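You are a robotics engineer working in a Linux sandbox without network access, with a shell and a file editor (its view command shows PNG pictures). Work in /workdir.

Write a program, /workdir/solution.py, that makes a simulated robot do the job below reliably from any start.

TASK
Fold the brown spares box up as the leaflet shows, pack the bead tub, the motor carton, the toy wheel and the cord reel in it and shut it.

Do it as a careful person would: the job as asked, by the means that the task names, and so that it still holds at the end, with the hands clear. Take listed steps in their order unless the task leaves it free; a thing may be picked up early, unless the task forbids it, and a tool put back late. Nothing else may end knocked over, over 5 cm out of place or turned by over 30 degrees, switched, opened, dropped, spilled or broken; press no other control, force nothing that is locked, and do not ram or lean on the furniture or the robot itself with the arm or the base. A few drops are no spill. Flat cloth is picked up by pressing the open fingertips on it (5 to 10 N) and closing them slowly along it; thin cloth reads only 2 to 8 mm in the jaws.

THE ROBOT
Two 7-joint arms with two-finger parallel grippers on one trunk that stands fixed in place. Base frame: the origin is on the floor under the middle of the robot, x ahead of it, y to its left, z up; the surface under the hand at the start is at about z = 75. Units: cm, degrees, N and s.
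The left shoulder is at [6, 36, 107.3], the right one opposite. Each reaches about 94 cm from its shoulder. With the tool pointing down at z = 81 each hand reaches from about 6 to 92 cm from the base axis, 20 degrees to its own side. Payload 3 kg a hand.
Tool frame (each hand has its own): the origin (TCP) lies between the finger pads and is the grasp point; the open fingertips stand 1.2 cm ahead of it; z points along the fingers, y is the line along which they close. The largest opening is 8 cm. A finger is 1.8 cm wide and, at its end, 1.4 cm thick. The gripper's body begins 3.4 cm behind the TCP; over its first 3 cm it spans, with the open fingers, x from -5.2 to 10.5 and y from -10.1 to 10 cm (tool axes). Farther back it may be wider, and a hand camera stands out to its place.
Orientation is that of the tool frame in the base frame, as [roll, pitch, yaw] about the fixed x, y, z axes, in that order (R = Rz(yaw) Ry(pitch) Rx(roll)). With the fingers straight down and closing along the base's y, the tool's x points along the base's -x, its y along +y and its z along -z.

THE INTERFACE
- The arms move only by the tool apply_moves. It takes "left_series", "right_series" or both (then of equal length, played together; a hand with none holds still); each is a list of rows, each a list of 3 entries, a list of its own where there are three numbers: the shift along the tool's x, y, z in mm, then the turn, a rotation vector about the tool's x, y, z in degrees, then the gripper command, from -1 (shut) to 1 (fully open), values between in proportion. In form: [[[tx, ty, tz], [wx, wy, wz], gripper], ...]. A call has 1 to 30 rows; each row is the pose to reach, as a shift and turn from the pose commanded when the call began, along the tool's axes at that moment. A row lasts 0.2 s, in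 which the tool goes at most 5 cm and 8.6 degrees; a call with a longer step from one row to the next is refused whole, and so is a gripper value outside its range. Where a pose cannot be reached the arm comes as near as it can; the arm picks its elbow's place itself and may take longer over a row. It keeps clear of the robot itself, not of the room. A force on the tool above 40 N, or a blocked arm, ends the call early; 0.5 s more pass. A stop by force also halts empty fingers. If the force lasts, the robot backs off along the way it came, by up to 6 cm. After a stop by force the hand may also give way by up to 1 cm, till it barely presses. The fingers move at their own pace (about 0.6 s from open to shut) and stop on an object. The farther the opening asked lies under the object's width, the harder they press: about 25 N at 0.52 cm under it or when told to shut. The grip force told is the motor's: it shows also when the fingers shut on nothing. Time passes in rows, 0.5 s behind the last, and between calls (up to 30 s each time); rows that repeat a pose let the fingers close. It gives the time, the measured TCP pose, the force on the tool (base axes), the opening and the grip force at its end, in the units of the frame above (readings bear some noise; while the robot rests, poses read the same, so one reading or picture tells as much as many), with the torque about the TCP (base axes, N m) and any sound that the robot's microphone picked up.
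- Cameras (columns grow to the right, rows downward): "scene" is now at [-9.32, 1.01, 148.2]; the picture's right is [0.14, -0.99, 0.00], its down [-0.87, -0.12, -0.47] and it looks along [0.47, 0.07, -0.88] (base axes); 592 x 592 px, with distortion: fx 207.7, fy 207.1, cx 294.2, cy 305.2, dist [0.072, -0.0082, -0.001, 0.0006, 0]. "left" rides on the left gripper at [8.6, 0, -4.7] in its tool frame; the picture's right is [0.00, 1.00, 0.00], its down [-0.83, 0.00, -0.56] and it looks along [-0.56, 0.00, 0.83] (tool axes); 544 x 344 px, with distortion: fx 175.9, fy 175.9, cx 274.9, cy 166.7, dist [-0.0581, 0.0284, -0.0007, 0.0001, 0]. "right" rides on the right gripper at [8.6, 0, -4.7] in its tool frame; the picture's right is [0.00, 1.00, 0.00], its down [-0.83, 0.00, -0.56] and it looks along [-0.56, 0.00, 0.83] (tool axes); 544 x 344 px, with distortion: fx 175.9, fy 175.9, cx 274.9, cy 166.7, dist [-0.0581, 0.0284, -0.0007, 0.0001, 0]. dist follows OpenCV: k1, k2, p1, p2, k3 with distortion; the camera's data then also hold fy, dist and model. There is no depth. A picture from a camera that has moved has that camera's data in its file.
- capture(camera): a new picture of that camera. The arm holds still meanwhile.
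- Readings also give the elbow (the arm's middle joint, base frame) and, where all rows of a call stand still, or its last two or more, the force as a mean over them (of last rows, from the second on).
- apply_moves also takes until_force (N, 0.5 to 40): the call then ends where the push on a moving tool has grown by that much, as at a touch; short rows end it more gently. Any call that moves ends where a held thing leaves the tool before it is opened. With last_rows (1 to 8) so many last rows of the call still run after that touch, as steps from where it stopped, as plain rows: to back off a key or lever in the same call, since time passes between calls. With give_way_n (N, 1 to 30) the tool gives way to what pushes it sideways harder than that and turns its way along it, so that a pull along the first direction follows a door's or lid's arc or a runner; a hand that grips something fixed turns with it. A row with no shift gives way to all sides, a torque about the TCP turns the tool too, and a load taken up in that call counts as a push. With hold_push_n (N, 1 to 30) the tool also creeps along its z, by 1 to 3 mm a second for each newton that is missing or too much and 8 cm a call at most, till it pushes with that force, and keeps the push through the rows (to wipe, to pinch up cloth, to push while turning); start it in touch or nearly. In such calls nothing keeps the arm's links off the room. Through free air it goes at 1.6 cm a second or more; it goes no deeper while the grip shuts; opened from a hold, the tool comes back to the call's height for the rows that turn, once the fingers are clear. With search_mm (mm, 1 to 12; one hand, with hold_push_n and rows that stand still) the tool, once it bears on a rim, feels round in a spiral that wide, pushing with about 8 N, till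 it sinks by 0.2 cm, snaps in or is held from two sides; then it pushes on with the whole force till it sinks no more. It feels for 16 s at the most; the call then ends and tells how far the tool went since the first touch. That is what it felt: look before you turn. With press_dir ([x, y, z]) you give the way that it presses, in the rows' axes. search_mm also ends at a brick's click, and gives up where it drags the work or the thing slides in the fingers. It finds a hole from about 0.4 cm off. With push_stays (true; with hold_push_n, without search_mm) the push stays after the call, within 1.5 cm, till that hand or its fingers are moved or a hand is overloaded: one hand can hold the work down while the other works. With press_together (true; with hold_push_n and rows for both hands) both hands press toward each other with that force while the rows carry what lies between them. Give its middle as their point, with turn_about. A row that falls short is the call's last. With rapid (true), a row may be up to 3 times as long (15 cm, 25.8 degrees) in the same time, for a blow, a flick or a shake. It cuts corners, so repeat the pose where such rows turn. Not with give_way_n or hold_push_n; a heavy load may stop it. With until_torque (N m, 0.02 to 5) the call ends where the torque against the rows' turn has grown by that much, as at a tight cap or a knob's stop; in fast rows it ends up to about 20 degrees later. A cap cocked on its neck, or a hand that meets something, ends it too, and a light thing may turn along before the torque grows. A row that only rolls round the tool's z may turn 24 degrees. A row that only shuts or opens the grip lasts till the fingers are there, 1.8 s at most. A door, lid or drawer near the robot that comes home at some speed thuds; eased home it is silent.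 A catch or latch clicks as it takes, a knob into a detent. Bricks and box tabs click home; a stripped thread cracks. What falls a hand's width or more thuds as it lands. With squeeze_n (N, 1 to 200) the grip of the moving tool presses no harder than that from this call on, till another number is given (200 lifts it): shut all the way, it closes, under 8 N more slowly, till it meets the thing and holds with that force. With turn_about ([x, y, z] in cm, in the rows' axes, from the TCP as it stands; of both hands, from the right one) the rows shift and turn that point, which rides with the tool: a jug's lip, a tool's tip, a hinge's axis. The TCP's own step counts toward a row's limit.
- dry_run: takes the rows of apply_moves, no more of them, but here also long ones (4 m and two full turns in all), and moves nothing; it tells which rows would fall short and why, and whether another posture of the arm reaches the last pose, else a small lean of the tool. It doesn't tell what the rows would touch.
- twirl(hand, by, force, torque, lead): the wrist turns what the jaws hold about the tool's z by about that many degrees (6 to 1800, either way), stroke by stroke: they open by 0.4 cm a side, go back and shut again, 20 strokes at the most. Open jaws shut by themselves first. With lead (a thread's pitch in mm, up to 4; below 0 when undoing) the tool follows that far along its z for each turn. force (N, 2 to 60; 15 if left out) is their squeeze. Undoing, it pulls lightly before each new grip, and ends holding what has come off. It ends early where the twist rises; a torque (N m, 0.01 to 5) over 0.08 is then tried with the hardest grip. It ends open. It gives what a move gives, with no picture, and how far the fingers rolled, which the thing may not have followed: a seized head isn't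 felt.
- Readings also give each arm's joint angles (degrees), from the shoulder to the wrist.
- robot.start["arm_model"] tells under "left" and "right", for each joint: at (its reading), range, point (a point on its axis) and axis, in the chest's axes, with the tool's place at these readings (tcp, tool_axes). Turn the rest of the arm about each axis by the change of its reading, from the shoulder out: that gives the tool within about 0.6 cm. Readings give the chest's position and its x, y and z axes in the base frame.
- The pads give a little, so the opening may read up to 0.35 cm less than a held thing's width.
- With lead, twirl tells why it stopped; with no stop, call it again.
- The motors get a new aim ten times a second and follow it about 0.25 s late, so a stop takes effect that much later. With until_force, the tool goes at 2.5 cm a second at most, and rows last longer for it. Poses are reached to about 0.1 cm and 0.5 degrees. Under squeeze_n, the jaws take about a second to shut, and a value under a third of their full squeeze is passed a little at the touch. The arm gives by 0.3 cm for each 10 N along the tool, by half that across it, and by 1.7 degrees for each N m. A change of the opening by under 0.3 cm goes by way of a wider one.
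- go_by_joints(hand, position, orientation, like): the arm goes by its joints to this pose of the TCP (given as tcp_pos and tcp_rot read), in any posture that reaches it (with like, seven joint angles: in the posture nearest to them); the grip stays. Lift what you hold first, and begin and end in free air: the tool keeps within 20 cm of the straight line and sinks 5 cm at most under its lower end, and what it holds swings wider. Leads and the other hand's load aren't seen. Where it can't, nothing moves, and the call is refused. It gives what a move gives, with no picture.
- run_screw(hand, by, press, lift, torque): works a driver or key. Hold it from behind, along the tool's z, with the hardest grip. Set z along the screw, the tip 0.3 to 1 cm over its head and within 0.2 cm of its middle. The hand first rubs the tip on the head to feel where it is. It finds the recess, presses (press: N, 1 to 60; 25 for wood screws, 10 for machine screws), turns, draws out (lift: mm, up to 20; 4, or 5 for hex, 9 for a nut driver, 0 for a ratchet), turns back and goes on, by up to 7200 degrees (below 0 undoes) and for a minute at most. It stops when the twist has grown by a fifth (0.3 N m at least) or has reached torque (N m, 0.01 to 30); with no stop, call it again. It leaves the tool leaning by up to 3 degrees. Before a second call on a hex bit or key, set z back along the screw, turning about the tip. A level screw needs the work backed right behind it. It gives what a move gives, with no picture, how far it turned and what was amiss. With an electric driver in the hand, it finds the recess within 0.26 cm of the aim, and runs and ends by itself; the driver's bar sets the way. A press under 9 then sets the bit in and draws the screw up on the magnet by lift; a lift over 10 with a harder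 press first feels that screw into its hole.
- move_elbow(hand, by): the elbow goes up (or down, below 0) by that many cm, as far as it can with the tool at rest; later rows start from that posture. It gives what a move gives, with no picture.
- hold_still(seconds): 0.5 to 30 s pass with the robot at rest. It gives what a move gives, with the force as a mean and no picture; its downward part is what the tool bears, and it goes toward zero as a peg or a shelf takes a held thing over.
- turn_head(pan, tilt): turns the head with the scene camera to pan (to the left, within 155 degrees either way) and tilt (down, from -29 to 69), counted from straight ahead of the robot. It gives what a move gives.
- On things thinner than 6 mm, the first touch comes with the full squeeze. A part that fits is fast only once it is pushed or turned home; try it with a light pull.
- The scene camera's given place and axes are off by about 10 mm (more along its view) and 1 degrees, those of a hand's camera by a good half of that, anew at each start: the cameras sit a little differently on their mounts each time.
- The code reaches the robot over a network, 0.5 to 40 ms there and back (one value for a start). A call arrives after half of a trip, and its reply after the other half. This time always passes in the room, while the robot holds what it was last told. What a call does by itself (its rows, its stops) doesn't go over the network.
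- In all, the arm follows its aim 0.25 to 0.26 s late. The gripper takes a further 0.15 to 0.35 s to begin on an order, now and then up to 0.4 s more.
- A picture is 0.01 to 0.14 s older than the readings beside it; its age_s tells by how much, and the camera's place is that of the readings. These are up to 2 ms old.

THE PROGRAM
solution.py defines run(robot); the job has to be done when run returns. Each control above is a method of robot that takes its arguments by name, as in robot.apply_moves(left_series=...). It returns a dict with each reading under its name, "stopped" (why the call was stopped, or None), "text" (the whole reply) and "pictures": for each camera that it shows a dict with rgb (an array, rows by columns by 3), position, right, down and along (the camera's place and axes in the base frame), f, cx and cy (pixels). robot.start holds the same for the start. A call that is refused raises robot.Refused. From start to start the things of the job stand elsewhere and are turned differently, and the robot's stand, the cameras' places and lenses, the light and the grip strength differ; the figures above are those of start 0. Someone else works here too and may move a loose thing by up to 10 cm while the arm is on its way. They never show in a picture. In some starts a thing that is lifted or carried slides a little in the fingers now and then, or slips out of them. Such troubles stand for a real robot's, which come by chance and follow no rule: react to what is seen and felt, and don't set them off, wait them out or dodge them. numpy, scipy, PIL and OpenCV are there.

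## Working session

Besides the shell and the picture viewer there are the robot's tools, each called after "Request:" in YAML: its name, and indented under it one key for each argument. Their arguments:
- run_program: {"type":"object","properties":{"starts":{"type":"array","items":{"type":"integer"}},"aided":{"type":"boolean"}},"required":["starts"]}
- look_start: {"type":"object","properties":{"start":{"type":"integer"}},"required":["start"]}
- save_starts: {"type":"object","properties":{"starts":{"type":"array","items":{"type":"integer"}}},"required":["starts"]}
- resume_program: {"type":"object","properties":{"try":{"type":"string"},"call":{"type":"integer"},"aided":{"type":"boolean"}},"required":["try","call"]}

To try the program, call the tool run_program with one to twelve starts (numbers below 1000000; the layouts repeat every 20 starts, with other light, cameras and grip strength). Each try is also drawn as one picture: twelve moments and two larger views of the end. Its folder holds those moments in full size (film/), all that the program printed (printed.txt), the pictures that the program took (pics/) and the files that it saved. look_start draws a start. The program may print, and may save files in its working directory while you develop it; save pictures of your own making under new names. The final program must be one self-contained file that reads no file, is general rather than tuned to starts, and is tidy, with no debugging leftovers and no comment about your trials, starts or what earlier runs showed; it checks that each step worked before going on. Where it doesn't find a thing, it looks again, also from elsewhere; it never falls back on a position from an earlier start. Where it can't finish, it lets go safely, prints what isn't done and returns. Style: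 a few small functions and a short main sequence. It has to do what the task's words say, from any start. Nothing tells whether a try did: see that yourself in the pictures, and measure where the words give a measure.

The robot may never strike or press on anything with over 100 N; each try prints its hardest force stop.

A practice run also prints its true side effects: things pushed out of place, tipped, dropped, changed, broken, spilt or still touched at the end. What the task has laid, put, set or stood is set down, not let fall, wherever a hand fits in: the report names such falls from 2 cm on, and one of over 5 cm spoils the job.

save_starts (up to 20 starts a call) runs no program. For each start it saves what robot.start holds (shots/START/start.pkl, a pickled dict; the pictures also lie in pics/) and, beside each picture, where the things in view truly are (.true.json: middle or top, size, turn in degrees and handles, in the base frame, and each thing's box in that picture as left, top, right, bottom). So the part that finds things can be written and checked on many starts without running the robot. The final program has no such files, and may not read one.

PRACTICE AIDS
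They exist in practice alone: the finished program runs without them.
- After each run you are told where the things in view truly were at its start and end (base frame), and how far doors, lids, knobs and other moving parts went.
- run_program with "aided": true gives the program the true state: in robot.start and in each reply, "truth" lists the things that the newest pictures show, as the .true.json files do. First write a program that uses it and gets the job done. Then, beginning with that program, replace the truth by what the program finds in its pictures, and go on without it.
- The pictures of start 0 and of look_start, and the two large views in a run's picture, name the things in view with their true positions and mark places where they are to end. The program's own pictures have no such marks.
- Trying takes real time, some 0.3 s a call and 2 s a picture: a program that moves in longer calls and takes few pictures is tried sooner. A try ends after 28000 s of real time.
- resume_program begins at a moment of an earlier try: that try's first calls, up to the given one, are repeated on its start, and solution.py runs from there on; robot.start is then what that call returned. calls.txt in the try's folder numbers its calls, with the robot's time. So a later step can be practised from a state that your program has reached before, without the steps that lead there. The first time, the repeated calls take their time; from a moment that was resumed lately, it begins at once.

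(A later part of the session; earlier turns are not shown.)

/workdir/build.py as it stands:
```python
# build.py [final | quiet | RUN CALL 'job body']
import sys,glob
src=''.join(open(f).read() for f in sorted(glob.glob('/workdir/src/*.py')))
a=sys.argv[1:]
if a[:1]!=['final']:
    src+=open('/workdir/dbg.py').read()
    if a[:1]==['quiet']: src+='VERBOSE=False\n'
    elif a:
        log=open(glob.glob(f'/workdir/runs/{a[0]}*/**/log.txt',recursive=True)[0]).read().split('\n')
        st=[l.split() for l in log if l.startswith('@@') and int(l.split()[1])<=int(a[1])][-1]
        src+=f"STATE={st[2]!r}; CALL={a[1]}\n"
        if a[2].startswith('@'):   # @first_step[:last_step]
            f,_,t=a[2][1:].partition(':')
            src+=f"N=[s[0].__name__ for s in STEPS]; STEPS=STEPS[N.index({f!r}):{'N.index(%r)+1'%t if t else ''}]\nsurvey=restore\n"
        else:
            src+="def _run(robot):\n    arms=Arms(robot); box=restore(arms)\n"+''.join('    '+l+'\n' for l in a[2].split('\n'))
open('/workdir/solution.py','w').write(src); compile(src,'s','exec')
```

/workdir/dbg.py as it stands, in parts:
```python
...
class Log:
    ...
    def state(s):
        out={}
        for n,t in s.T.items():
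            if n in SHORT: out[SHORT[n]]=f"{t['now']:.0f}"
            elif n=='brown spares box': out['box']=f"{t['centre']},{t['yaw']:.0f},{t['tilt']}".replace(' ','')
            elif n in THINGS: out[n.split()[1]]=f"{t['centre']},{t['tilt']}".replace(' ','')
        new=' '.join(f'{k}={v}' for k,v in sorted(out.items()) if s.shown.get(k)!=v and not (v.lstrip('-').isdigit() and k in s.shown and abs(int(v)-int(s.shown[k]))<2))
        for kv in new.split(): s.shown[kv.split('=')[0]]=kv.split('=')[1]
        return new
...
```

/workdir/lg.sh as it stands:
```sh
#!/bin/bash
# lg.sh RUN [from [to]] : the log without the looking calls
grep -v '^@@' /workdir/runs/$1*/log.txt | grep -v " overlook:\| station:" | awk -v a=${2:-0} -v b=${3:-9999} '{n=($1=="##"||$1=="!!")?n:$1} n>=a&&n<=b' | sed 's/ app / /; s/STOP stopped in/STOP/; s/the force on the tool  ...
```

Request:
run_program:
  starts: [102,119,104,100,116]
  aided: true

```text
start 102: the program ran to its end; ended at 833 s after 507 calls; force stops 0; side effects: none; picture: runs/080_start102/film.png
truly, at the start (base frame, cm): brown spares box middle [46.9, 4.8, 75.1], turned -170.0 degrees; bead tub middle [47.3, 42.4, 76.3], turned 158.0 degrees; brown spares box inside top [47.0, 4.7, 75.3], turned -170.0 degrees; motor carton middle [33.0, 35.8, 76.3], turned 28.0 degrees; toy wheel middle [36.8, -35.5, 76.0], turned -29.0 degrees; cord reel middle [55.2, -36.4, 76.3], turned -41.0 degrees; brown spares box lid flap middle [52.2, -25.7, 75.1], turned to 0.0 degrees (shut 90.0, open 0.0); brown spares box left front ear middle [56.2, 17.4, 75.1], turned to -0.0 degrees (shut 90.0, open 0.0); brown spares box inner wall middle [44.1, 21.4, 75.1], turned to -0.0 degrees (shut 90.0, open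 0.0); brown spares box wall top middle [44.6, 18.5, 75.1], turned to -0.0 degrees (shut 90.0, open 0.0); brown spares box front wall middle [45.1, 15.5, 75.1], turned to -0.0 degrees (shut 90.0, open 0.0); brown spares box lid middle [50.5, -16.0, 75.1], turned to 0.0 degrees (shut 90.0, open 0.0); brown spares box left lid wing middle [60.7, -14.6, 75.1], turned to 0.0 degrees (shut 90.0, open 0.0); leaflet middle [74.2, 9.6, 88.3], turned -92.0 degrees; brown spares box right lid wing middle [40.5, -18.1, 75.1], turned to 0.0 degrees (shut 90.0, open 0.0); brown spares box left side middle [58.1, 6.8, 75.1], turned to -0.0 degrees (shut 90.0, open 0.0)
truly, at the end (base frame, cm): brown spares box middle [40.3, 0.0, 75.1], turned 180.0 degrees; brown spares box wall top middle [40.3, 7.8, 80.5], turned to 74.9 degrees (shut 90.0, open 0.0); brown spares box inner wall middle [40.3, 7.5, 78.0], turned to 104.1 degrees (shut 90.0, open 0.0); brown spares box front wall middle [40.3, 8.2, 77.8], turned to 89.7 degrees (shut 90.0, open 0.0); brown spares box lid flap middle [40.3, 7.0, 78.0], turned to 86.5 degrees (shut 90.0, open 0.0); brown spares box right front ear middle [34.5, 7.8, 77.8], turned to 89.6 degrees (shut 90.0, open 0.0); brown spares box lid middle [40.3, -0.7, 80.3], turned to 93.3 degrees (shut 90.0, open 0.0); brown spares box right lid wing middle [32.4, -0.4, 78.3], turned to 98.9 degrees (shut 90.0, open 0.0); brown spares box right side middle [31.6, 0.0, 77.8], turned to 89.5 degrees (shut 90.0, open 0.0); brown spares box back wall middle [40.2, -8.3, 77.8], turned to 87.7 degrees (shut 90.0, open 0.0); brown spares box left side middle [48.9, 0.0, 77.8], turned to 89.4 degrees (shut 90.0, open 0.0); brown spares box right back ear middle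 [34.5, -7.8, 77.8], turned to 89.5 degrees (shut 90.0, open 0.0); leaflet middle [75.3, 9.6, 88.3], turned -91.0 degrees
truly, parts that move: brown spares box lid flap turns from 90 (shut) to 0 (open) degrees: 0 at the start, 0 to 108.6 on the way, 86.5 at the end; brown spares box left front ear turns from 90 (shut) to 0 (open) degrees: -0 at the start, -10.9 to 147.9 on the way, 89.6 at the end; brown spares box inner wall turns from 90 (shut) to 0 (open) degrees: -0 at the start, -0.1 to 124.7 on the way, 104.1 at the end; brown spares box wall top turns from 90 (shut) to 0 (open) degrees: -0 at the start, -0.2 to 80.4 on the way, 74.9 at the end; brown spares box front wall turns from 90 (shut) to 0 (open) degrees: -0 at the start, -0.8 to 90.5 on the way, 89.7 at the end; brown spares box lid turns from 90 (shut) to 0 (open) degrees: 0 at the start, -1.1 to 93.3 on the way, 93.3 at the end; brown spares box left lid wing turns from 90 (shut) to 0 (open) degrees: 0 at the start, 0 to 172 on the way, 98.6 at the end; brown spares box right lid wing turns from 90 (shut) to 0 (open) degrees: 0 at the start, 0 to 172 on the way, 98.9 at the end
386 set_down:1018 app R[-23.3 -2. 3.7]f1w0.00 wheel=[47.1,-36.8,76.0],0  STOP stopped in row 12 (right hand): the held thing left the tool; the commanded pose is now the measured one [37,23,-18,140,21,19,-1]

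start 119: the program ran to its end; ended at 417 s after 273 calls; force stops 1, the hardest at 40 N; side effects: none; picture: runs/080_start119/film.png
truly, at the start (base frame, cm): brown spares box middle [43.0, 5.1, 75.1], turned 178.0 degrees; bead tub middle [36.4, 36.9, 76.3], turned -175.0 degrees; brown spares box inside top [43.0, 4.9, 75.3], turned 178.0 degrees; motor carton middle [49.3, 29.8, 76.3], turned 25.0 degrees; toy wheel middle [61.5, -30.0, 76.0], turned -68.0 degrees; cord reel middle [35.8, -35.2, 76.3], turned -31.0 degrees; leaflet middle [73.6, 10.3, 88.3], turned -100.0 degrees; brown spares box left lid wing middle [52.6, -16.7, 75.1], turned to 0.0 degrees (shut 90.0, open 0.0); brown spares box left front ear middle [54.5, 15.5, 75.1], turned to -0.0 degrees (shut 90.0, open 0.0); brown spares box lid middle [42.4, -16.1, 75.1], turned to 0.0 degrees (shut 90.0, open 0.0); brown spares box lid flap middle [42.1, -25.9, 75.1], turned to 0.0 degrees (shut 90.0, open 0.0); brown spares box left back ear middle [54.0, -6.0, 75.1], turned to 0.0 degrees (shut 90.0, open 0.0); brown spares box back wall middle [42.7, -5.8, 75.1], turned to -0.0 degrees (shut 90.0, open 0.0); brown spares box inner wall middle [43.4, 21.8, 75.1], turned to -0.0 degrees (shut 90.0, open 0.0); brown spares box wall top middle [43.3, 18.9, 75.1], turned to -0.0 degrees (shut 90.0, open 0.0); brown spares box right lid wing middle [32.1, -16.1, 75.1], turned to 0.0 degrees (shut 90.0, open 0.0)
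truly, at the end (base frame, cm): brown spares box middle [36.7, 5.4, 75.1], turned -178.0 degrees; bead tub middle [42.7, 49.0, 76.3], turned -175.0 degrees; brown spares box inside top [36.7, 5.3, 75.3], turned -178.0 degrees; motor carton middle [53.0, 49.0, 76.3], turned 26.0 degrees; toy wheel middle [58.7, -49.1, 76.0], turned -68.0 degrees; cord reel middle [42.8, -49.1, 76.3], turned -32.0 degrees; brown spares box right front ear middle [26.8, 15.8, 77.8], turned to -13.4 degrees (shut 90.0, open 0.0); brown spares box wall top middle [36.2, 19.2, 75.2], turned to -0.0 degrees (shut 90.0, open 0.0); brown spares box front wall middle [36.3, 16.2, 75.2], turned to 0.4 degrees (shut 90.0, open 0.0); brown spares box lid middle [37.4, -15.7, 75.2], turned to -0.0 degrees (shut 90.0, open 0.0); brown spares box inner wall middle [36.1, 22.2, 75.2], turned to -0.0 degrees (shut 90.0, open 0.0); brown spares box right side middle [27.9, 5.1, 77.8], turned to 87.4 degrees (shut 90.0, open 0.0); brown spares box lid flap middle [37.8, -25.5, 75.1], turned to -0.0 degrees (shut 90.0, open 0.0); brown spares box right lid wing middle [27.2, -16.4, 75.2], turned to 0.0 degrees (shut 90.0, open 0.0); brown spares box right back ear middle [27.6, -5.6, 77.8], turned to -13.4 degrees (shut 90.0, open 0.0); brown spares box left front ear middle [47.5, 16.6, 75.7], turned to 0.4 degrees (shut 90.0, open 0.0)
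truly, parts that move: brown spares box left lid wing turns from 90 (shut) to 0 (open) degrees: 0 at the start, 0 to 1.3 on the way, 1.2 at the end; brown spares box left front ear turns from 90 (shut) to 0 (open) degrees: -0 at the start, -0 to 0.4 on the way, 0.4 at the end; brown spares box lid turns from 90 (shut) to 0 (open) degrees: 0 at the start, 0 to 0.1 on the way, -0 at the end; brown spares box lid flap turns from 90 (shut) to 0 (open) degrees: 0 at the start, 0 to 0 on the way, -0 at the end; brown spares box left back ear turns from 90 (shut) to 0 (open) degrees: 0 at the start, -0.7 to 0.1 on the way, 0 at the end; brown spares box back wall turns from 90 (shut) to 0 (open) degrees: -0 at the start, -0.2 to 12.9 on the way, 0 at the end; brown spares box inner wall turns from 90 (shut) to 0 (open) degrees: -0 at the start, -0 to -0 on the way, -0 at the end; brown spares box wall top turns from 90 (shut) to 0 (open) degrees: -0 at the start, -0 to -0 on the way, -0 at the end
165 raise_near_side:616 app R[6.4 2. 3.6]f4w8.00 RBE=-10 RFE=-10 RS=134 box=[37.1,5.5,75.1],-178,0  STOP stopped in row 4 (left hand): the force on the tool passed its limit at 40 N (the readings are from after the  [114,33,-52,143,-66,4,-46]
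165 !! a hand met something
220 !! the card did not stay as it was folded
257 !! the card did not stay as it was folded
Stopped because the card did not stay as it was folded. Not done: raise near side, raise far side, fold front ears, fold back ears, raise front, roll front, raise back, fold flap, turn lid to robot, fold wings, pack, turn lid aside, shut lid

start 104: the program ran to its end; ended at 868 s after 495 calls; force stops 1, the hardest at 40 N; side effects: none; picture: runs/080_start104/film.png
truly, at the start (base frame, cm): brown spares box middle [57.9, -7.1, 75.1], turned 162.0 degrees; bead tub middle [66.2, 34.3, 76.3], turned -29.0 degrees; brown spares box inside top [57.8, -7.3, 75.3], turned 162.0 degrees; motor carton middle [59.7, 22.5, 76.3], turned -146.0 degrees; toy wheel middle [57.1, -47.2, 76.0], turned 123.0 degrees; cord reel middle [71.8, -30.9, 76.3], turned -161.0 degrees; brown spares box right front ear middle [50.4, 6.6, 75.1], turned to -0.0 degrees (shut 90.0, open 0.0); brown spares box right lid wing middle [41.5, -24.4, 75.1], turned to 0.0 degrees (shut 90.0, open 0.0); brown spares box lid middle [51.4, -27.3, 75.1], turned to 0.0 degrees (shut 90.0, open 0.0); brown spares box inner wall middle [63.0, 8.8, 75.1], turned to -0.0 degrees (shut 90.0, open 0.0); brown spares box wall top middle [62.1, 6.0, 75.1], turned to -0.0 degrees (shut 90.0, open 0.0); brown spares box front wall middle [61.2, 3.2, 75.1], turned to -0.0 degrees (shut 90.0, open 0.0); brown spares box lid flap middle [48.4, -36.6, 75.1], turned to 0.0 degrees (shut 90.0, open 0.0); brown spares box back wall middle [54.5, -17.5, 75.1], turned to -0.0 degrees (shut 90.0, open 0.0); brown spares box right back ear middle [43.8, -13.9, 75.1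], turned to 0.0 degrees (shut 90.0, open 0.0); brown spares box left lid wing middle [61.0, -30.7, 75.1], turned to 0.0 degrees (shut 90.0, open 0.0)
truly, at the end (base frame, cm): brown spares box middle [55.1, -0.2, 75.1], turned 180.0 degrees; brown spares box wall top middle [55.2, 7.7, 80.6], turned to 72.9 degrees (shut 90.0, open 0.0); brown spares box inner wall middle [55.2, 7.3, 78.0], turned to 106.0 degrees (shut 90.0, open 0.0); brown spares box front wall middle [55.2, 8.0, 77.8], turned to 89.7 degrees (shut 90.0, open 0.0); brown spares box lid flap middle [55.2, 6.9, 78.0], turned to 86.6 degrees (shut 90.0, open 0.0); brown spares box right front ear middle [49.4, 7.7, 77.8], turned to 89.6 degrees (shut 90.0, open 0.0); brown spares box lid middle [55.1, -0.9, 80.3], turned to 93.2 degrees (shut 90.0, open 0.0); brown spares box right lid wing middle [47.2, -0.5, 78.3], turned to 98.5 degrees (shut 90.0, open 0.0); brown spares box right side middle [46.5, -0.1, 77.8], turned to 89.5 degrees (shut 90.0, open 0.0); brown spares box back wall middle [55.1, -8.4, 77.8], turned to 87.7 degrees (shut 90.0, open 0.0); brown spares box left side middle [63.8, -0.2, 77.8], turned to 89.4 degrees (shut 90.0, open 0.0); brown spares box right back ear middle [49.3, -8.0, 77.8], turned to 89.5 degrees (shut 90.0, open 0.0); leaflet middle [92.1, -17.6, 88.3], turned -79.0 degrees
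truly, parts that move: brown spares box right front ear turns from 90 (shut) to 0 (open) degrees: -0 at the start, -23.8 to 150.3 on the way, 89.6 at the end; brown spares box right lid wing turns from 90 (shut) to 0 (open) degrees: 0 at the start, 0 to 172 on the way, 98.5 at the end; brown spares box lid turns from 90 (shut) to 0 (open) degrees: 0 at the start, -1 to 93.2 on the way, 93.2 at the end; brown spares box inner wall turns from 90 (shut) to 0 (open) degrees: -0 at the start, -0 to 123.5 on the way, 106 at the end; brown spares box wall top turns from 90 (shut) to 0 (open) degrees: -0 at the start, -0.2 to 79.5 on the way, 72.9 at the end; brown spares box front wall turns from 90 (shut) to 0 (open) degrees: -0 at the start, -1.2 to 90.5 on the way, 89.7 at the end; brown spares box lid flap turns from 90 (shut) to 0 (open) degrees: 0 at the start, 0 to 108.6 on the way, 86.6 at the end; brown spares box back wall turns from 90 (shut) to 0 (open) degrees: -0 at the start, -0.6 to 90.5 on the way, 87.7 at the end
117 raise_near_side:614 app R[6.4 1.8 3.7]f4w8.00 RBE=-1 RFE=-1 RS=135 box=[51.9,5.3,75.1],-178,0  STOP stopped in row 3 (left hand): the force on the tool passed its limit at 40 N (the readings are from after the  [30,30,15,126,-95,27,-51]
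117 !! a hand met something

start 100: the program ran to its end; ended at 539 s after 313 calls; force stops 1, the hardest at 42 N; side effects: none; picture: runs/080_start100/film.png
truly, at the start (base frame, cm): brown spares box middle [47.1, 7.1, 75.1], turned -147.0 degrees; bead tub middle [51.6, 43.5, 76.3], turned 126.0 degrees; brown spares box inside top [47.2, 7.0, 75.3], turned -147.0 degrees; motor carton middle [50.9, 32.9, 76.3], turned -175.0 degrees; toy wheel middle [58.0, -34.1, 76.0], turned 44.0 degrees; cord reel middle [36.0, -24.1, 76.3], turned 169.0 degrees; brown spares box left front ear middle [50.8, 22.3, 75.1], turned to -0.0 degrees (shut 90.0, open 0.0); brown spares box right lid wing middle [50.1, -16.5, 75.1], turned to 0.0 degrees (shut 90.0, open 0.0); brown spares box lid flap middle [63.9, -18.9, 75.1], turned to 0.0 degrees (shut 90.0, open 0.0); brown spares box lid middle [58.5, -10.7, 75.1], turned to 0.0 degrees (shut 90.0, open 0.0); brown spares box left side middle [56.6, 13.2, 75.1], turned to -0.0 degrees (shut 90.0, open 0.0); brown spares box right back ear middle [43.4, -8.0, 75.1], turned to 0.0 degrees (shut 90.0, open 0.0); brown spares box left lid wing middle [67.3, -5.4, 75.1], turned to 0.0 degrees (shut 90.0, open 0.0); brown spares box back wall middle [53.0, -2.0, 75.1], turned to -0.0 degrees (shut 90.0, open 0.0); brown spares box front wall middle [41.2, 16.2, 75.1], turned to -0.0 degrees (shut 90.0, open 0.0); brown spares box wall top middle [39.6, 18.7, 75.1], turned to -0.0 degrees (shut 90.0, open 0.0)
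truly, at the end (base frame, cm): brown spares box middle [47.6, 12.0, 75.2], turned -177.0 degrees; bead tub middle [51.0, 49.0, 76.3], turned 126.0 degrees; brown spares box inside top [47.6, 11.8, 75.3], turned -177.0 degrees; motor carton middle [59.2, 53.0, 76.3], turned -174.0 degrees; toy wheel middle [51.2, -49.0, 76.0], turned 50.0 degrees; cord reel middle [58.7, -53.0, 76.3], turned 169.0 degrees; brown spares box inner wall middle [47.0, 21.1, 80.8], turned to 70.7 degrees (shut 90.0, open 0.0); brown spares box wall top middle [46.9, 23.5, 79.6], turned to 38.6 degrees (shut 90.0, open 0.0); brown spares box right front ear middle [41.2, 19.5, 78.0], turned to 88.0 degrees (shut 90.0, open 0.0); brown spares box front wall middle [47.0, 21.8, 77.2], turned to 50.4 degrees (shut 90.0, open 0.0); brown spares box left front ear middle [53.0, 20.3, 78.0], turned to 87.6 degrees (shut 90.0, open 0.0); brown spares box lid middle [48.9, -9.1, 75.1], turned to 0.0 degrees (shut 90.0, open 0.0); brown spares box right side middle [38.8, 11.5, 77.8], turned to 86.8 degrees (shut 90.0, open 0.0); brown spares box right lid wing middle [38.6, -10.1, 75.2], turned to 0.2 degrees (shut 90.0, open 0.0); brown spares box lid flap middle [49.4, -18.9, 75.2], turned to 0.3 degrees (shut 90.0, open 0.0); brown spares box left side middle [56.4, 12.5, 77.8], turned to 85.2 degrees (shut 90.0, open 0.0)
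truly, parts that move: brown spares box left front ear turns from 90 (shut) to 0 (open) degrees: -0 at the start, -12.5 to 149 on the way, 87.6 at the end; brown spares box right lid wing turns from 90 (shut) to 0 (open) degrees: 0 at the start, 0 to 0.2 on the way, 0.2 at the end; brown spares box lid flap turns from 90 (shut) to 0 (open) degrees: 0 at the start, 0 to 0.3 on the way, 0.3 at the end; brown spares box lid turns from 90 (shut) to 0 (open) degrees: 0 at the start, -0.5 to 1.9 on the way, 0 at the end; brown spares box left side turns from 90 (shut) to 0 (open) degrees: -0 at the start, -0.2 to 142.2 on the way, 85.2 at the end; brown spares box right back ear turns from 90 (shut) to 0 (open) degrees: 0 at the start, -23.9 to 150.3 on the way, 87.7 at the end; brown spares box left lid wing turns from 90 (shut) to 0 (open) degrees: 0 at the start, 0 to 1.3 on the way, 1.1 at the end; brown spares box back wall turns from 90 (shut) to 0 (open) degrees: -0 at the start, -1.6 to 12.9 on the way, -0 at the end
265 seat_tabs:731 app L[-0.3 -7.6 2.4]f5w1.26 box=[48.4,5.6,75.1],-177,0  STOP stopped in row 8 (left hand): the force on the tool passed its limit at 42 N (the readings are from after the  [59,28,-26,138,20,21,20]
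265 !! a hand met something
272 station:452 app L[ 1.2 -12.2 25.9]f1w7.96 R[ 3. 23.9 26.1]f1w7.99 FW=50 IW=71 LFE=88 LS=85 RFE=88 WT=39 box=[47.6,12.0,75.1],-177,0 HEARD thud  [68,-16,-42,141,-19,55,43] [7,-16,12,146,24,48,-90]
281 !! the inner wall is not between the fingers
297 !! the inner wall is not between the fingers
Stopped because the inner wall is not between the fingers. Not done: roll front, raise back, fold flap, turn lid to robot, fold wings, pack, turn lid aside, shut lid

start 116: the program ran to its end; ended at 846 s after 497 calls; force stops 0; side effects: none; picture: runs/080_start116/film.png
truly, at the start (base frame, cm): brown spares box middle [63.5, 2.2, 75.1], turned 167.0 degrees; bead tub middle [49.9, 24.6, 76.3], turned -30.0 degrees; brown spares box inside top [63.4, 2.0, 75.3], turned 167.0 degrees; motor carton middle [78.3, 31.5, 76.3], turned 30.0 degrees; toy wheel middle [70.5, -42.5, 76.0], turned -92.0 degrees; cord reel middle [60.6, -36.2, 76.3], turned -94.0 degrees; brown spares box right front ear middle [54.8, 15.1, 75.1], turned to -0.0 degrees (shut 90.0, open 0.0); brown spares box wall top middle [66.5, 15.7, 75.1], turned to -0.0 degrees (shut 90.0, open 0.0); brown spares box right side middle [52.4, 4.6, 75.1], turned to -0.0 degrees (shut 90.0, open 0.0); brown spares box front wall middle [65.8, 12.7, 75.1], turned to -0.0 degrees (shut 90.0, open 0.0); brown spares box inner wall middle [67.1, 18.5, 75.1], turned to -0.0 degrees (shut 90.0, open 0.0); brown spares box right lid wing middle [48.8, -16.5, 75.1], turned to 0.0 degrees (shut 90.0, open 0.0); brown spares box lid middle [58.9, -18.4, 75.1], turned to 0.0 degrees (shut 90.0, open 0.0); brown spares box lid flap middle [56.7, -28.1, 75.1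], turned to 0.0 degrees (shut 90.0, open 0.0); brown spares box right back ear middle [50.1, -5.9, 75.1], turned to 0.0 degrees (shut 90.0, open 0.0); brown spares box left front ear middle [76.8, 10.2, 75.1], turned to -0.0 degrees (shut 90.0, open 0.0)
truly, at the end (base frame, cm): brown spares box middle [60.1, 0.0, 75.1], turned 180.0 degrees; brown spares box wall top middle [60.1, 7.9, 80.5], turned to 74.2 degrees (shut 90.0, open 0.0); brown spares box inner wall middle [60.1, 7.5, 78.0], turned to 104.7 degrees (shut 90.0, open 0.0); brown spares box front wall middle [60.1, 8.2, 77.8], turned to 89.7 degrees (shut 90.0, open 0.0); brown spares box lid flap middle [60.1, 7.1, 78.0], turned to 86.5 degrees (shut 90.0, open 0.0); brown spares box right front ear middle [54.4, 7.9, 77.8], turned to 89.6 degrees (shut 90.0, open 0.0); brown spares box lid middle [60.1, -0.7, 80.3], turned to 93.3 degrees (shut 90.0, open 0.0); brown spares box right lid wing middle [52.2, -0.3, 78.3], turned to 98.5 degrees (shut 90.0, open 0.0); brown spares box right side middle [51.4, 0.1, 77.8], turned to 89.8 degrees (shut 90.0, open 0.0); brown spares box back wall middle [60.1, -8.2, 77.8], turned to 87.7 degrees (shut 90.0, open 0.0); brown spares box left side middle [68.8, 0.0, 77.8], turned to 89.4 degrees (shut 90.0, open 0.0); brown spares box right back ear middle [54.3, -7.8, 77.8], turned to 89.5 degrees (shut 90.0, open 0.0)
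truly, parts that move: brown spares box right front ear turns from 90 (shut) to 0 (open) degrees: -0 at the start, -14.1 to 150 on the way, 89.6 at the end; brown spares box wall top turns from 90 (shut) to 0 (open) degrees: -0 at the start, -0.2 to 80.2 on the way, 74.2 at the end; brown spares box right side turns from 90 (shut) to 0 (open) degrees: -0 at the start, -0 to 141.5 on the way, 89.8 at the end; brown spares box front wall turns from 90 (shut) to 0 (open) degrees: -0 at the start, -0.1 to 90.5 on the way, 89.7 at the end; brown spares box inner wall turns from 90 (shut) to 0 (open) degrees: -0 at the start, -0.1 to 124.4 on the way, 104.7 at the end; brown spares box right lid wing turns from 90 (shut) to 0 (open) degrees: 0 at the start, 0 to 172 on the way, 98.5 at the end; brown spares box lid turns from 90 (shut) to 0 (open) degrees: 0 at the start, -1.1 to 93.3 on the way, 93.3 at the end; brown spares box lid flap turns from 90 (shut) to 0 (open) degrees: 0 at the start, 0 to 110.6 on the way, 86.5 at the end
376 set_down:1018 app R[-4.3 -3. 9.6]f1w0.00 wheel=[60.1,-15.7,76.0],0  STOP stopped in row 19 (right hand): the held thing left the tool; the commanded pose is now the measured one [36,32,-6,110,5,39,26]
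```

```bash
cd /workdir; W=250 ./lg.sh 080_start119 152 165 | grep -v vote; echo; W=250 ./lg.sh 080_start104 110 150 | grep -v vote; echo;  W=250 ./lg.sh 080_start100 250 272 | grep -v vote; echo; W=250 ./lg.sh 080_start116 372 378 | grep -v vote; sed -n '/^def raise_near_side/,/^def raise_far/p' src/e_fold.py | head -5; grep -n "span(90, 153" solution.py
```

```text
152 raise_near_side:605 L[-10.8 -4. 9.3]f1w7.97 R[16.9 2. 7.5]f1w8.00 [25,16,7,134,6,38,-152] [65,10,11,150,-74,34,-37]
153 raise_near_side:607 R[14.6 2.1 -0.8]f0w8.00 [68,27,4,142,-91,32,-23]
154 raise_near_side:608 L[-10.8 -4. 2.2]f1w4.36 [24,27,7,133,4,29,-152]
155 raise_near_side:608 L[-10.9 -3.9 1.6]f15w4.36 box=[36.2,5.6,75.2],-179,0 [24,28,7,133,4,28,-152]
156 raise_near_side:609 R[ 8.4 2.1 15.2]f3w8.00 BW=13 LS=41 RS=6 box=[38.5,5.6,81.0],-179,42 [60,0,5,150,-65,32,-60]
157 raise_near_side:610 R[14.6 2. -0.8]f1w8.00 BW=1 FW=2 LS=8 RS=1 box=[36.3,5.5,76.4],-178,8 [68,26,4,142,-91,32,-23]
158 raise_near_side:611 L[-10.9 -4.1 5. ]f1w4.36 LS=12 box=[36.2,5.6,75.2],-178,0 [25,22,6,134,5,32,-152]
159 raise_near_side:612 L[-6.3 0.1 2.2]f1w7.95 [29,25,9,136,5,27,-146]
160 raise_near_side:612 L[-6.4 0.1 1.6]f18w7.94 box=[36.3,5.6,75.1],-178,0 [29,26,9,135,5,26,-146]
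161 raise_near_side:613 R[10.5 2. 4.7]f4w7.99 RS=76 box=[36.6,5.5,75.2],-178,1 [63,18,3,144,-85,30,-36]
162 raise_near_side:614 R[6.7 1.9 3.5]f8w7.99 FW=0 RBE=-4 RFE=-4 RS=137 box=[36.6,5.5,75.1],-178,0 [61,21,1,140,-89,28,-35]
163 raise_near_side:614 R[5.3 1.9 3.9]f11w8.00 RBE=-19 RFE=-19 RS=144 box=[36.7,5.5,75.1],-178,0 [112,33,-51,142,-65,4,-48]
164 raise_near_side:615 hol RBE=-24 RFE=-24 
165 raise_near_side:616 R[6.4 2. 3.6]f4w8.00 RBE=-10 RFE=-10 RS=134 box=[37.1,5.5,75.1],-178,0 STOP row 4 (left hand): the force on the tool passed its limit at 40 N (the readings are from after the [114,33,-52,143,-66,4,-46]
!! a hand met something

110 raise_near_side:609 R[ 8.4 2. 15.2]f2w8.00 BW=12 LS=40 RS=6 box=[53.4,5.5,81.1],-178,42 [31,11,18,136,-81,29,-62]
111 raise_near_side:610 R[14.8 2. -0.7]f0w8.00 BW=1 LS=8 RS=1 box=[51.3,5.3,76.3],-178,8 [36,33,17,132,-102,33,-35]
112 raise_near_side:611 L[-10.8 -4. 5. ]f1w4.37 LS=12 box=[51.1,5.3,75.2],-178,0 [-9,46,37,103,-28,51,-137]
113 raise_near_side:612 L[-6.3 0.1 2.2]f0w7.95 [-5,47,36,107,-30,46,-131]
114 raise_near_side:612 L[-6.4 0. 1.6]f14w7.94 box=[51.1,5.3,75.1],-178,0 [-4,48,36,107,-31,46,-130]
115 raise_near_side:613 R[10.4 1.9 4.8]f4w8.00 RS=77 box=[51.6,5.3,75.3],-178,1 [32,26,17,132,-94,28,-49]
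116 raise_near_side:614 R[6.8 1.9 3.4]f8w8.00 RBE=-5 RFE=-5 RS=138 box=[51.5,5.3,75.1],-178,0 [31,30,15,127,-96,28,-50]
117 raise_near_side:614 R[6.4 1.8 3.7]f4w8.00 RBE=-1 RFE=-1 RS=135 box=[51.9,5.3,75.1],-178,0 STOP row 3 (left hand): the force on the tool passed its limit at 40 N (the readings are from after the [30,30,15,126,-95,27,-51]
!! a hand met something
118 let_go:524 L[-6.7 0. 1.7]f1w7.95 [-4,48,35,106,-31,45,-130]
119 let_go:525 L[-7.5 -0. 6.5]f1w7.95 [-7,43,39,106,-28,50,-132]
120 let_go:524 R[6.4 1.8 3.7]f3w8.00 [30,30,15,126,-95,27,-51]
121 let_go:525 R[9. 1.9 7.7]f1w8.00 RS=76 box=[54.0,5.3,75.2],-178,0 [30,22,17,132,-88,28,-55]
122 let_go:527 L[-7.5 0.1 21.8]f1w7.95 R[ 8.9 1.8 21.9]f1w8.00 [-13,29,48,105,-17,64,-137] [26,1,23,139,-55,29,-86]
## 128 at [53.9 5.2 1.8] e[-0.1 -0.1 -0.2] sh0.97 RS77/76 LS12/12
129 lay_at_edge:588 L[-16.4 3.9 15.1]f1w7.95 R[16.5 3.9 15.3]f1w8.00 [28,43,0,80,0,57,30] [26,6,22,140,-4,35,50]
130 lay_at_edge:589 L[-16.5 3.9 2.3]f1w7.95 R[16.4 4.1 2.2]f1w8.00 [28,56,0,78,0,46,30] [30,26,15,138,-22,18,63]
131 lay_at_edge:590 L[-16.1 4. 1.3]f0w7.95 R[16. 4.1 1.4]f1w8.00 [28,56,0,78,0,46,30] [31,28,14,137,-23,17,63]
132 lay_at_edge:591 L[-14.8 4. 1.4]f1w7.95 R[14.9 4. 1.3]f1w8.00 box=[53.9,5.3,75.2],-178,0 [29,54,0,83,0,43,31] [30,29,14,135,-22,18,62]
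133 lay_at_edge:593 L[-14.4 4. 1.3]f1w7.95 R[15.3 3.8 1.3]f0w8.00 box=[53.6,5.2,75.1],-178,0 [29,54,0,84,0,43,31] [31,29,14,135,-22,18,63]
134 lay_at_edge:593 L[-14. 3.9 1.3]f1w7.95 R[15.7 3.6 1.3]f1w8.00 box=[53.2,5.3,75.2],-177,0 [29,53,0,85,-1,42,30] [31,28,14,136,-22,18,64]
135 lay_at_edge:593 L[-13.6 3.8 1.3]f1w7.95 R[16.1 3.4 1.3]f1w8.00 box=[52.8,5.3,75.1],-177,0 [29,52,0,86,-1,42,31] [32,28,14,136,-22,18,65]
136 lay_at_edge:593 L[-13.1 3.7 1.3]f1w7.95 R[16.6 3.2 1.3]f1w8.00 box=[52.4,5.4,75.2],-178,0 [29,51,0,88,-1,41,30] [33,28,14,136,-22,18,65]
137 lay_at_edge:593 L[-12.7 3.6 1.3]f1w7.95 R[17. 3. 1.3]f1w8.00 box=[52.0,5.4,75.2],-178,0 [29,51,0,89,-1,40,30] [33,28,14,137,-22,17,66]
138 lay_at_edge:593 L[-12.2 3.6 1.4]f1w7.95 R[17.4 2.7 1.3]f1w8.00 box=[51.5,5.5,75.2],-178,0 [29,50,0,90,-1,40,30] [34,28,14,137,-22,17,67]
139 lay_at_edge:593 L[-11.8 3.5 1.4]f1w7.95 R[17.8 2.6 1.3]f1w8.00 box=[51.1,5.6,75.1],-178,0 [29,49,0,92,-1,39,30] [34,28,14,137,-22,17,68]
140 lay_at_edge:594 L[-12.8 3.6 1.8]f1w7.95 R[18.8 2.6 1.9]f1w8.00 box=[51.1,5.6,75.2],-178,0 [29,50,0,89,-1,41,30] [35,26,14,138,-22,17,68]
## 146 at [51. 5.6 1.5] e[-0.1 -0. -0.5] sh0.89 
147 raise_near_side:605 L[-10.8 -4.1 9.3]f1w7.95 R[16.9 2. 7.4]f1w8.00 [-11,41,39,104,-26,55,-139] [35,18,20,140,-87,31,-47]
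148 raise_near_side:607 R[14.7 2.1 -0.8]f0w8.00 [36,33,17,132,-102,32,-36]
149 raise_near_side:608 L[-10.7 -4.1 2.2]f1w4.36 box=[51.1,5.6,75.1],-178,0 [-8,49,35,102,-30,49,-137]
150 raise_near_side:608 L[-10.8 -4. 1.6]f16w4.33 LS=6 box=[51.2,5.5,76.0],-179,6 [-7,50,34,102,-30,49,-137]

250 roll_front:755 L[ -0. -19. 7.5]f0w4.28 [23,11,-8,149,57,25,-34]
251 roll_front:756 L[ 0. -7.6 6.2]f4w4.24 FW=90 IW=88 LFE=90 RFE=90 WT=10 box=[48.3,5.7,75.1],-177,0 [30,18,0,141,60,19,-24]
252 roll_front:756 L[-0.1 -7.5 4. ]f12w1.70 IW=125 WT=37 box=[48.3,5.7,75.2],-177,0 [54,24,-22,140,26,20,13]
253 roll_front:757 R[-0. 21.4 4.2]f0w7.99 WT=43 [9,22,16,141,33,15,-101]
254 seat_tabs:729 L[-0. -7.9 2.9]f11w1.21 IW=122 WT=53 box=[48.3,5.9,75.1],-177,0 [53,25,-20,140,28,18,11]
255 seat_tabs:731 L[ 0. -7.8 2.5]f14w1.26 IW=120 box=[48.3,5.8,75.2],-177,0 [52,26,-19,139,28,18,11]
256 seat_tabs:731 L[-0. -7.8 2.4]f21w1.14 IW=114 WT=63 box=[48.3,5.8,75.1],-177,0 [55,26,-22,139,25,19,14]
257 seat_tabs:731 L[-0. -7.8 2.4]f30w1.14 IW=110 WT=69 [57,27,-24,139,24,20,16]
258 seat_tabs:731 L[-0. -7.8 2.4]f31w1.19 [59,28,-26,138,22,21,18]
259 seat_tabs:731 L[-0.1 -7.8 2.3]f34w1.22 box=[48.3,5.7,75.1],-177,0 [62,28,-28,138,20,22,21]
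260 seat_tabs:731 L[-0.1 -7.8 2.3]f32w1.22 [62,28,-28,138,20,22,21]
261 seat_tabs:731 L[-0.1 -7.7 2.4]f36w1.38 BW=-1 IW=108 box=[48.3,5.7,75.2],-177,1 [58,27,-24,138,23,20,17]
262 seat_tabs:731 L[-0.1 -7.8 2.4]f37w1.23 IW=110 box=[48.3,5.7,75.1],-177,0 [62,28,-28,137,20,22,21]
263 seat_tabs:731 L[-0.1 -7.7 2.4]f29w1.48 IW=108 box=[48.3,5.7,75.4],-177,2 [55,27,-22,139,25,19,15]
264 seat_tabs:731 L[-0.1 -7.7 2.4]f7w1.31 box=[48.3,5.6,75.1],-177,0 STOP row 3 (left hand): the held thing left the tool; the commanded pose is now the measured one [60,28,-26,138,20,21,20]
265 seat_tabs:731 L[-0.3 -7.6 2.4]f5w1.26 box=[48.4,5.6,75.1],-177,0 STOP row 8 (left hand): the force on the tool passed its limit at 42 N (the readings are from after the [59,28,-26,138,20,21,20]
!! a hand met something
266 let_go:524 L[-0.3 -7.5 2.4]f5w3.31 IW=100 WT=65 [59,28,-26,138,20,21,19]
267 let_go:525 L[-0.1 -7.3 7.2]f1w3.31 FW=88 LID=2 WT=51 box=[48.2,6.6,78.6],-177,8 [65,20,-32,140,13,27,25]
268 let_go:524 R[-0. 21.4 4.2]f1w7.99 [9,22,16,141,33,15,-101]
269 let_go:525 R[ 0. 22.7 9. ]f1w7.99 LS=88 [8,13,15,144,31,21,-99]
270 let_go:527 L[-0.1 -7.3 22. ]f1w3.30 R[ 0.1 22.6 21.9]f1w7.99 IW=95 WT=48 box=[48.2,8.2,90.5],-177,30 [70,-3,-40,137,-9,48,40] [8,-6,13,143,24,41,-90]
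## 276 at [47.4 11.9 3.7] e[-0.2 -0.1 0.7] sh0.98 FW112/50 WT-42/39 IW-47/71

372 hover:979 R[-49.6 -10.2 6.5]f1w7.61 [-3,36,-9,107,9,37,-17]
373 hover:980 cap 
## there toy wheel 0.72
374 pick_up:993 R[-49.7 -10.3 2. ]f1w7.61 [-4,42,-8,106,10,33,-18]
375 pick_up:994 R[-49.7 -10.3 2. ]f1w5.10 wheel=[68.3,-48.8,76.0],0 [-4,42,-8,106,10,33,-18]
376 set_down:1018 R[-4.3 -3. 9.6]f1w0.00 wheel=[60.1,-15.7,76.0],0 STOP row 19 (right hand): the held thing left the tool; the commanded pose is now the measured one [36,32,-6,110,5,39,26]
377 set_down:1022 R[-4.5 -3.1 10. ]f0w0.00 [36,31,-6,110,5,40,26]
## 383 at [ 56.8 0.7 -88.6] e[0.1 0.1 0.4] sh0.94 
## spot motor carton [59.3 4.8 0. ] err [-0.55 0.43 -2. ]
## spot toy wheel [ 59.6 -15.6 90. ] err [-0.55 0.05 2. ]
## spot bead tub [51.9 48.3 90. ] err [ -0.3 -0.67 -61. ]
## spot cord reel [ 58. -48.3 90. ] err [-0.32 0.73 5. ]
## spot toy wheel [ 59.9 -15.1 135. ] err [-0.17 0.58 47. ]
## spot bead tub [52.1 48.7 90. ] err [ -0.15 -0.3 -61. ]
## spot cord reel [ 58.2 -48.7 0. ] err [ -0.1 0.28 -85. ]
def raise_near_side(arms, box):
    """Tilt the blank to start the far side's crease, then fold the near side up."""
    box = lay_at_edge(arms, box)
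    holder, folder = box.front_hand, box.lid_hand
    side = lambda angle: levering(box, (8.65, 2, 0), U, 5.32, angle, 32)
614:    arms.go(folder, *map(side, span(90, 153, 2)), speed=3)
```

```bash
cd /workdir && ls runs/080_start102 runs/080_start102/pics | head -20; sed -i "s/            elif n in THINGS: out/            elif n=='leaflet': out['LEAF']=str(t['centre'][:2]).replace(' ','')\n            elif n in THINGS: out/" dbg.py; grep "^## STEP" runs/080_start102/log.txt | tr '\n' ' '; python3 build.py 080_start100 253 "hand=box.front_hand
def st(tag): print(tag,[LOG.T[n]['now'] for n in ('front wall','wall top','inner wall','left front ear','right front ear','left side','right side')],arms.width(hand),arms.readings[hand+'_gripper_force'],arms.force(hand),box.local(arms.pose(hand)[0]).round(2).tolist(),box.local(vec(LOG.T['brown spares box']['centre'])),arms.heard)
seat = lambda z, roll=0: box.tool((0, -7.82, z), -UP * cos(roll) - V * sin(roll), U, 0)
arms.go(box.lid_hand,box.tool((17,-7,13),-UP*cos(35)-U*sin(35),U*cos(35)-UP*sin(35),8)) if 0 else 0
arms.go(hand, *[seat(3)] * 6, seat(2.4), speed=1.5, squeeze_n=9); st('a')
z=2.0
for roll in (0,2,4,6):
    arms.go(hand, seat(z, roll), speed=1, turn=8, squeeze_n=4); st(roll)
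    z -= min(0.25, 0.03 * (34 - arms.force(hand)[2]))
arms.look(); arms.robot.capture(camera='scene')
for n in (6,9,12,16,4):
    arms.go(hand, *[seat(z+0.1, 6)]*3, speed=1, turn=8, squeeze_n=n); st(f'n{n}')
arms.look()"
```

```text
runs/080_start102:
calls.txt
film
film.png
log.txt
pics
printed.txt
solution.py

runs/080_start102/pics:
000_left.json
000_left.png
000_right.json
000_right.png
000_scene.json
000_scene.png
005_left.json
005_left.png
006_right.json
006_right.png
## STEP clear_bench from 15 ## STEP raise_near_side from 118 ## STEP raise_far_side from 156 ## STEP fold_front_ears from 170 ## STEP fold_back_ears from 195 ## STEP raise_front from 220 ## STEP roll_front from 236 ## STEP raise_back from 263 ## STEP fold_flap from 281 ## STEP turn_lid_to_robot from 298 ## STEP fold_wings from 310 ## STEP pack from 340 ## STEP turn_lid_aside from 477 ## STEP shut_lid from 489 
```

Request:
resume_program:
  try: "080_start100"
  call: 253
  aided: true

```text
start 100: the program crashed; ended at 457 s after 1 calls; force stops 0; side effects: spares front is still touched; spares inner is still touched; spares roll is still touched; picture: runs/081_start100/film.png
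truly, at the start (base frame, cm): brown spares box middle [47.1, 7.1, 75.1], turned -147.0 degrees; bead tub middle [51.6, 43.5, 76.3], turned 126.0 degrees; brown spares box inside top [47.2, 7.0, 75.3], turned -147.0 degrees; motor carton middle [50.9, 32.9, 76.3], turned -175.0 degrees; toy wheel middle [58.0, -34.1, 76.0], turned 44.0 degrees; cord reel middle [36.0, -24.1, 76.3], turned 169.0 degrees; brown spares box left front ear middle [50.8, 22.3, 75.1], turned to -0.0 degrees (shut 90.0, open 0.0); brown spares box right lid wing middle [50.1, -16.5, 75.1], turned to 0.0 degrees (shut 90.0, open 0.0); brown spares box lid flap middle [63.9, -18.9, 75.1], turned to 0.0 degrees (shut 90.0, open 0.0); brown spares box lid middle [58.5, -10.7, 75.1], turned to 0.0 degrees (shut 90.0, open 0.0); brown spares box left side middle [56.6, 13.2, 75.1], turned to -0.0 degrees (shut 90.0, open 0.0); brown spares box right back ear middle [43.4, -8.0, 75.1], turned to 0.0 degrees (shut 90.0, open 0.0); brown spares box left lid wing middle [67.3, -5.4, 75.1], turned to 0.0 degrees (shut 90.0, open 0.0); brown spares box back wall middle [53.0, -2.0, 75.1], turned to -0.0 degrees (shut 90.0, open 0.0); brown spares box front wall middle [41.2, 16.2, 75.1], turned to -0.0 degrees (shut 90.0, open 0.0); brown spares box wall top middle [39.6, 18.7, 75.1], turned to -0.0 degrees (shut 90.0, open 0.0)
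truly, at the end (base frame, cm): brown spares box middle [48.2, 5.9, 75.1], turned -177.0 degrees; bead tub middle [51.0, 49.0, 76.3], turned 126.0 degrees; brown spares box inside top [48.2, 5.8, 75.3], turned -177.0 degrees; motor carton middle [59.2, 53.0, 76.3], turned -174.0 degrees; toy wheel middle [51.2, -49.0, 76.0], turned 50.0 degrees; cord reel middle [58.7, -53.0, 76.3], turned 169.0 degrees; brown spares box front wall middle [47.8, 14.0, 77.8], turned to 90.4 degrees (shut 90.0, open 0.0); brown spares box inner wall middle [47.8, 13.3, 78.2], turned to 121.4 degrees (shut 90.0, open 0.0); brown spares box wall top middle [47.8, 13.7, 80.7], turned to 53.2 degrees (shut 90.0, open 0.0); brown spares box lid middle [49.3, -15.2, 75.2], turned to -0.0 degrees (shut 90.0, open 0.0); brown spares box left front ear middle [53.6, 14.0, 77.9], turned to 89.9 degrees (shut 90.0, open 0.0); brown spares box lid flap middle [49.8, -25.0, 75.2], turned to 0.1 degrees (shut 90.0, open 0.0); brown spares box right lid wing middle [39.1, -16.0, 75.2], turned to 0.2 degrees (shut 90.0, open 0.0); brown spares box left lid wing middle [59.6, -15.0, 75.2], turned to 1.1 degrees (shut 90.0, open 0.0); brown spares box back wall middle [48.8, -4.9, 75.2], turned to 0.0 degrees (shut 90.0, open 0.0); brown spares box right side middle [39.5, 5.5, 77.8], turned to 87.6 degrees (shut 90.0, open 0.0)
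truly, parts that move: brown spares box left front ear turns from 90 (shut) to 0 (open) degrees: -0 at the start, -12.5 to 149 on the way, 89.9 at the end; brown spares box right lid wing turns from 90 (shut) to 0 (open) degrees: 0 at the start, 0 to 0.2 on the way, 0.2 at the end; brown spares box lid flap turns from 90 (shut) to 0 (open) degrees: 0 at the start, 0 to 0.1 on the way, 0.1 at the end; brown spares box lid turns from 90 (shut) to 0 (open) degrees: 0 at the start, 0 to 0.2 on the way, -0 at the end; brown spares box left side turns from 90 (shut) to 0 (open) degrees: -0 at the start, -0.2 to 142.2 on the way, 84.8 at the end; brown spares box right back ear turns from 90 (shut) to 0 (open) degrees: 0 at the start, -23.9 to 150.3 on the way, 88.1 at the end; brown spares box left lid wing turns from 90 (shut) to 0 (open) degrees: 0 at the start, 0 to 1.3 on the way, 1.1 at the end; brown spares box back wall turns from 90 (shut) to 0 (open) degrees: -0 at the start, -0.5 to 12.9 on the way, 0 at the end
Traceback (most recent call last):
  File "solution.py", line 1246, in run
    try: _run(LOG)
         ~~~~^^^^^
  File "solution.py", line 1256, in _run
    arms.go(hand, *[seat(3)] * 6, seat(2.4), speed=1.5, squeeze_n=9); st('a')
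                                                                      ~~^^^^^
  File "solution.py", line 1253, in st
    def st(tag): print(tag,[LOG.T[n]['now'] for n in ('front wall','wall top','inner wall','left front ear','right front ear','left side','right side')],arms.width(hand),arms.readings[hand+'_gripper_force'],arms.force(hand),box.local(arms.pose(hand)[0]).round(2).tolist(),box.local(vec(LOG.T['brown spares box']['centre'])),arms.heard)
                            ~~~~~^^^
KeyError: 'left side'
```

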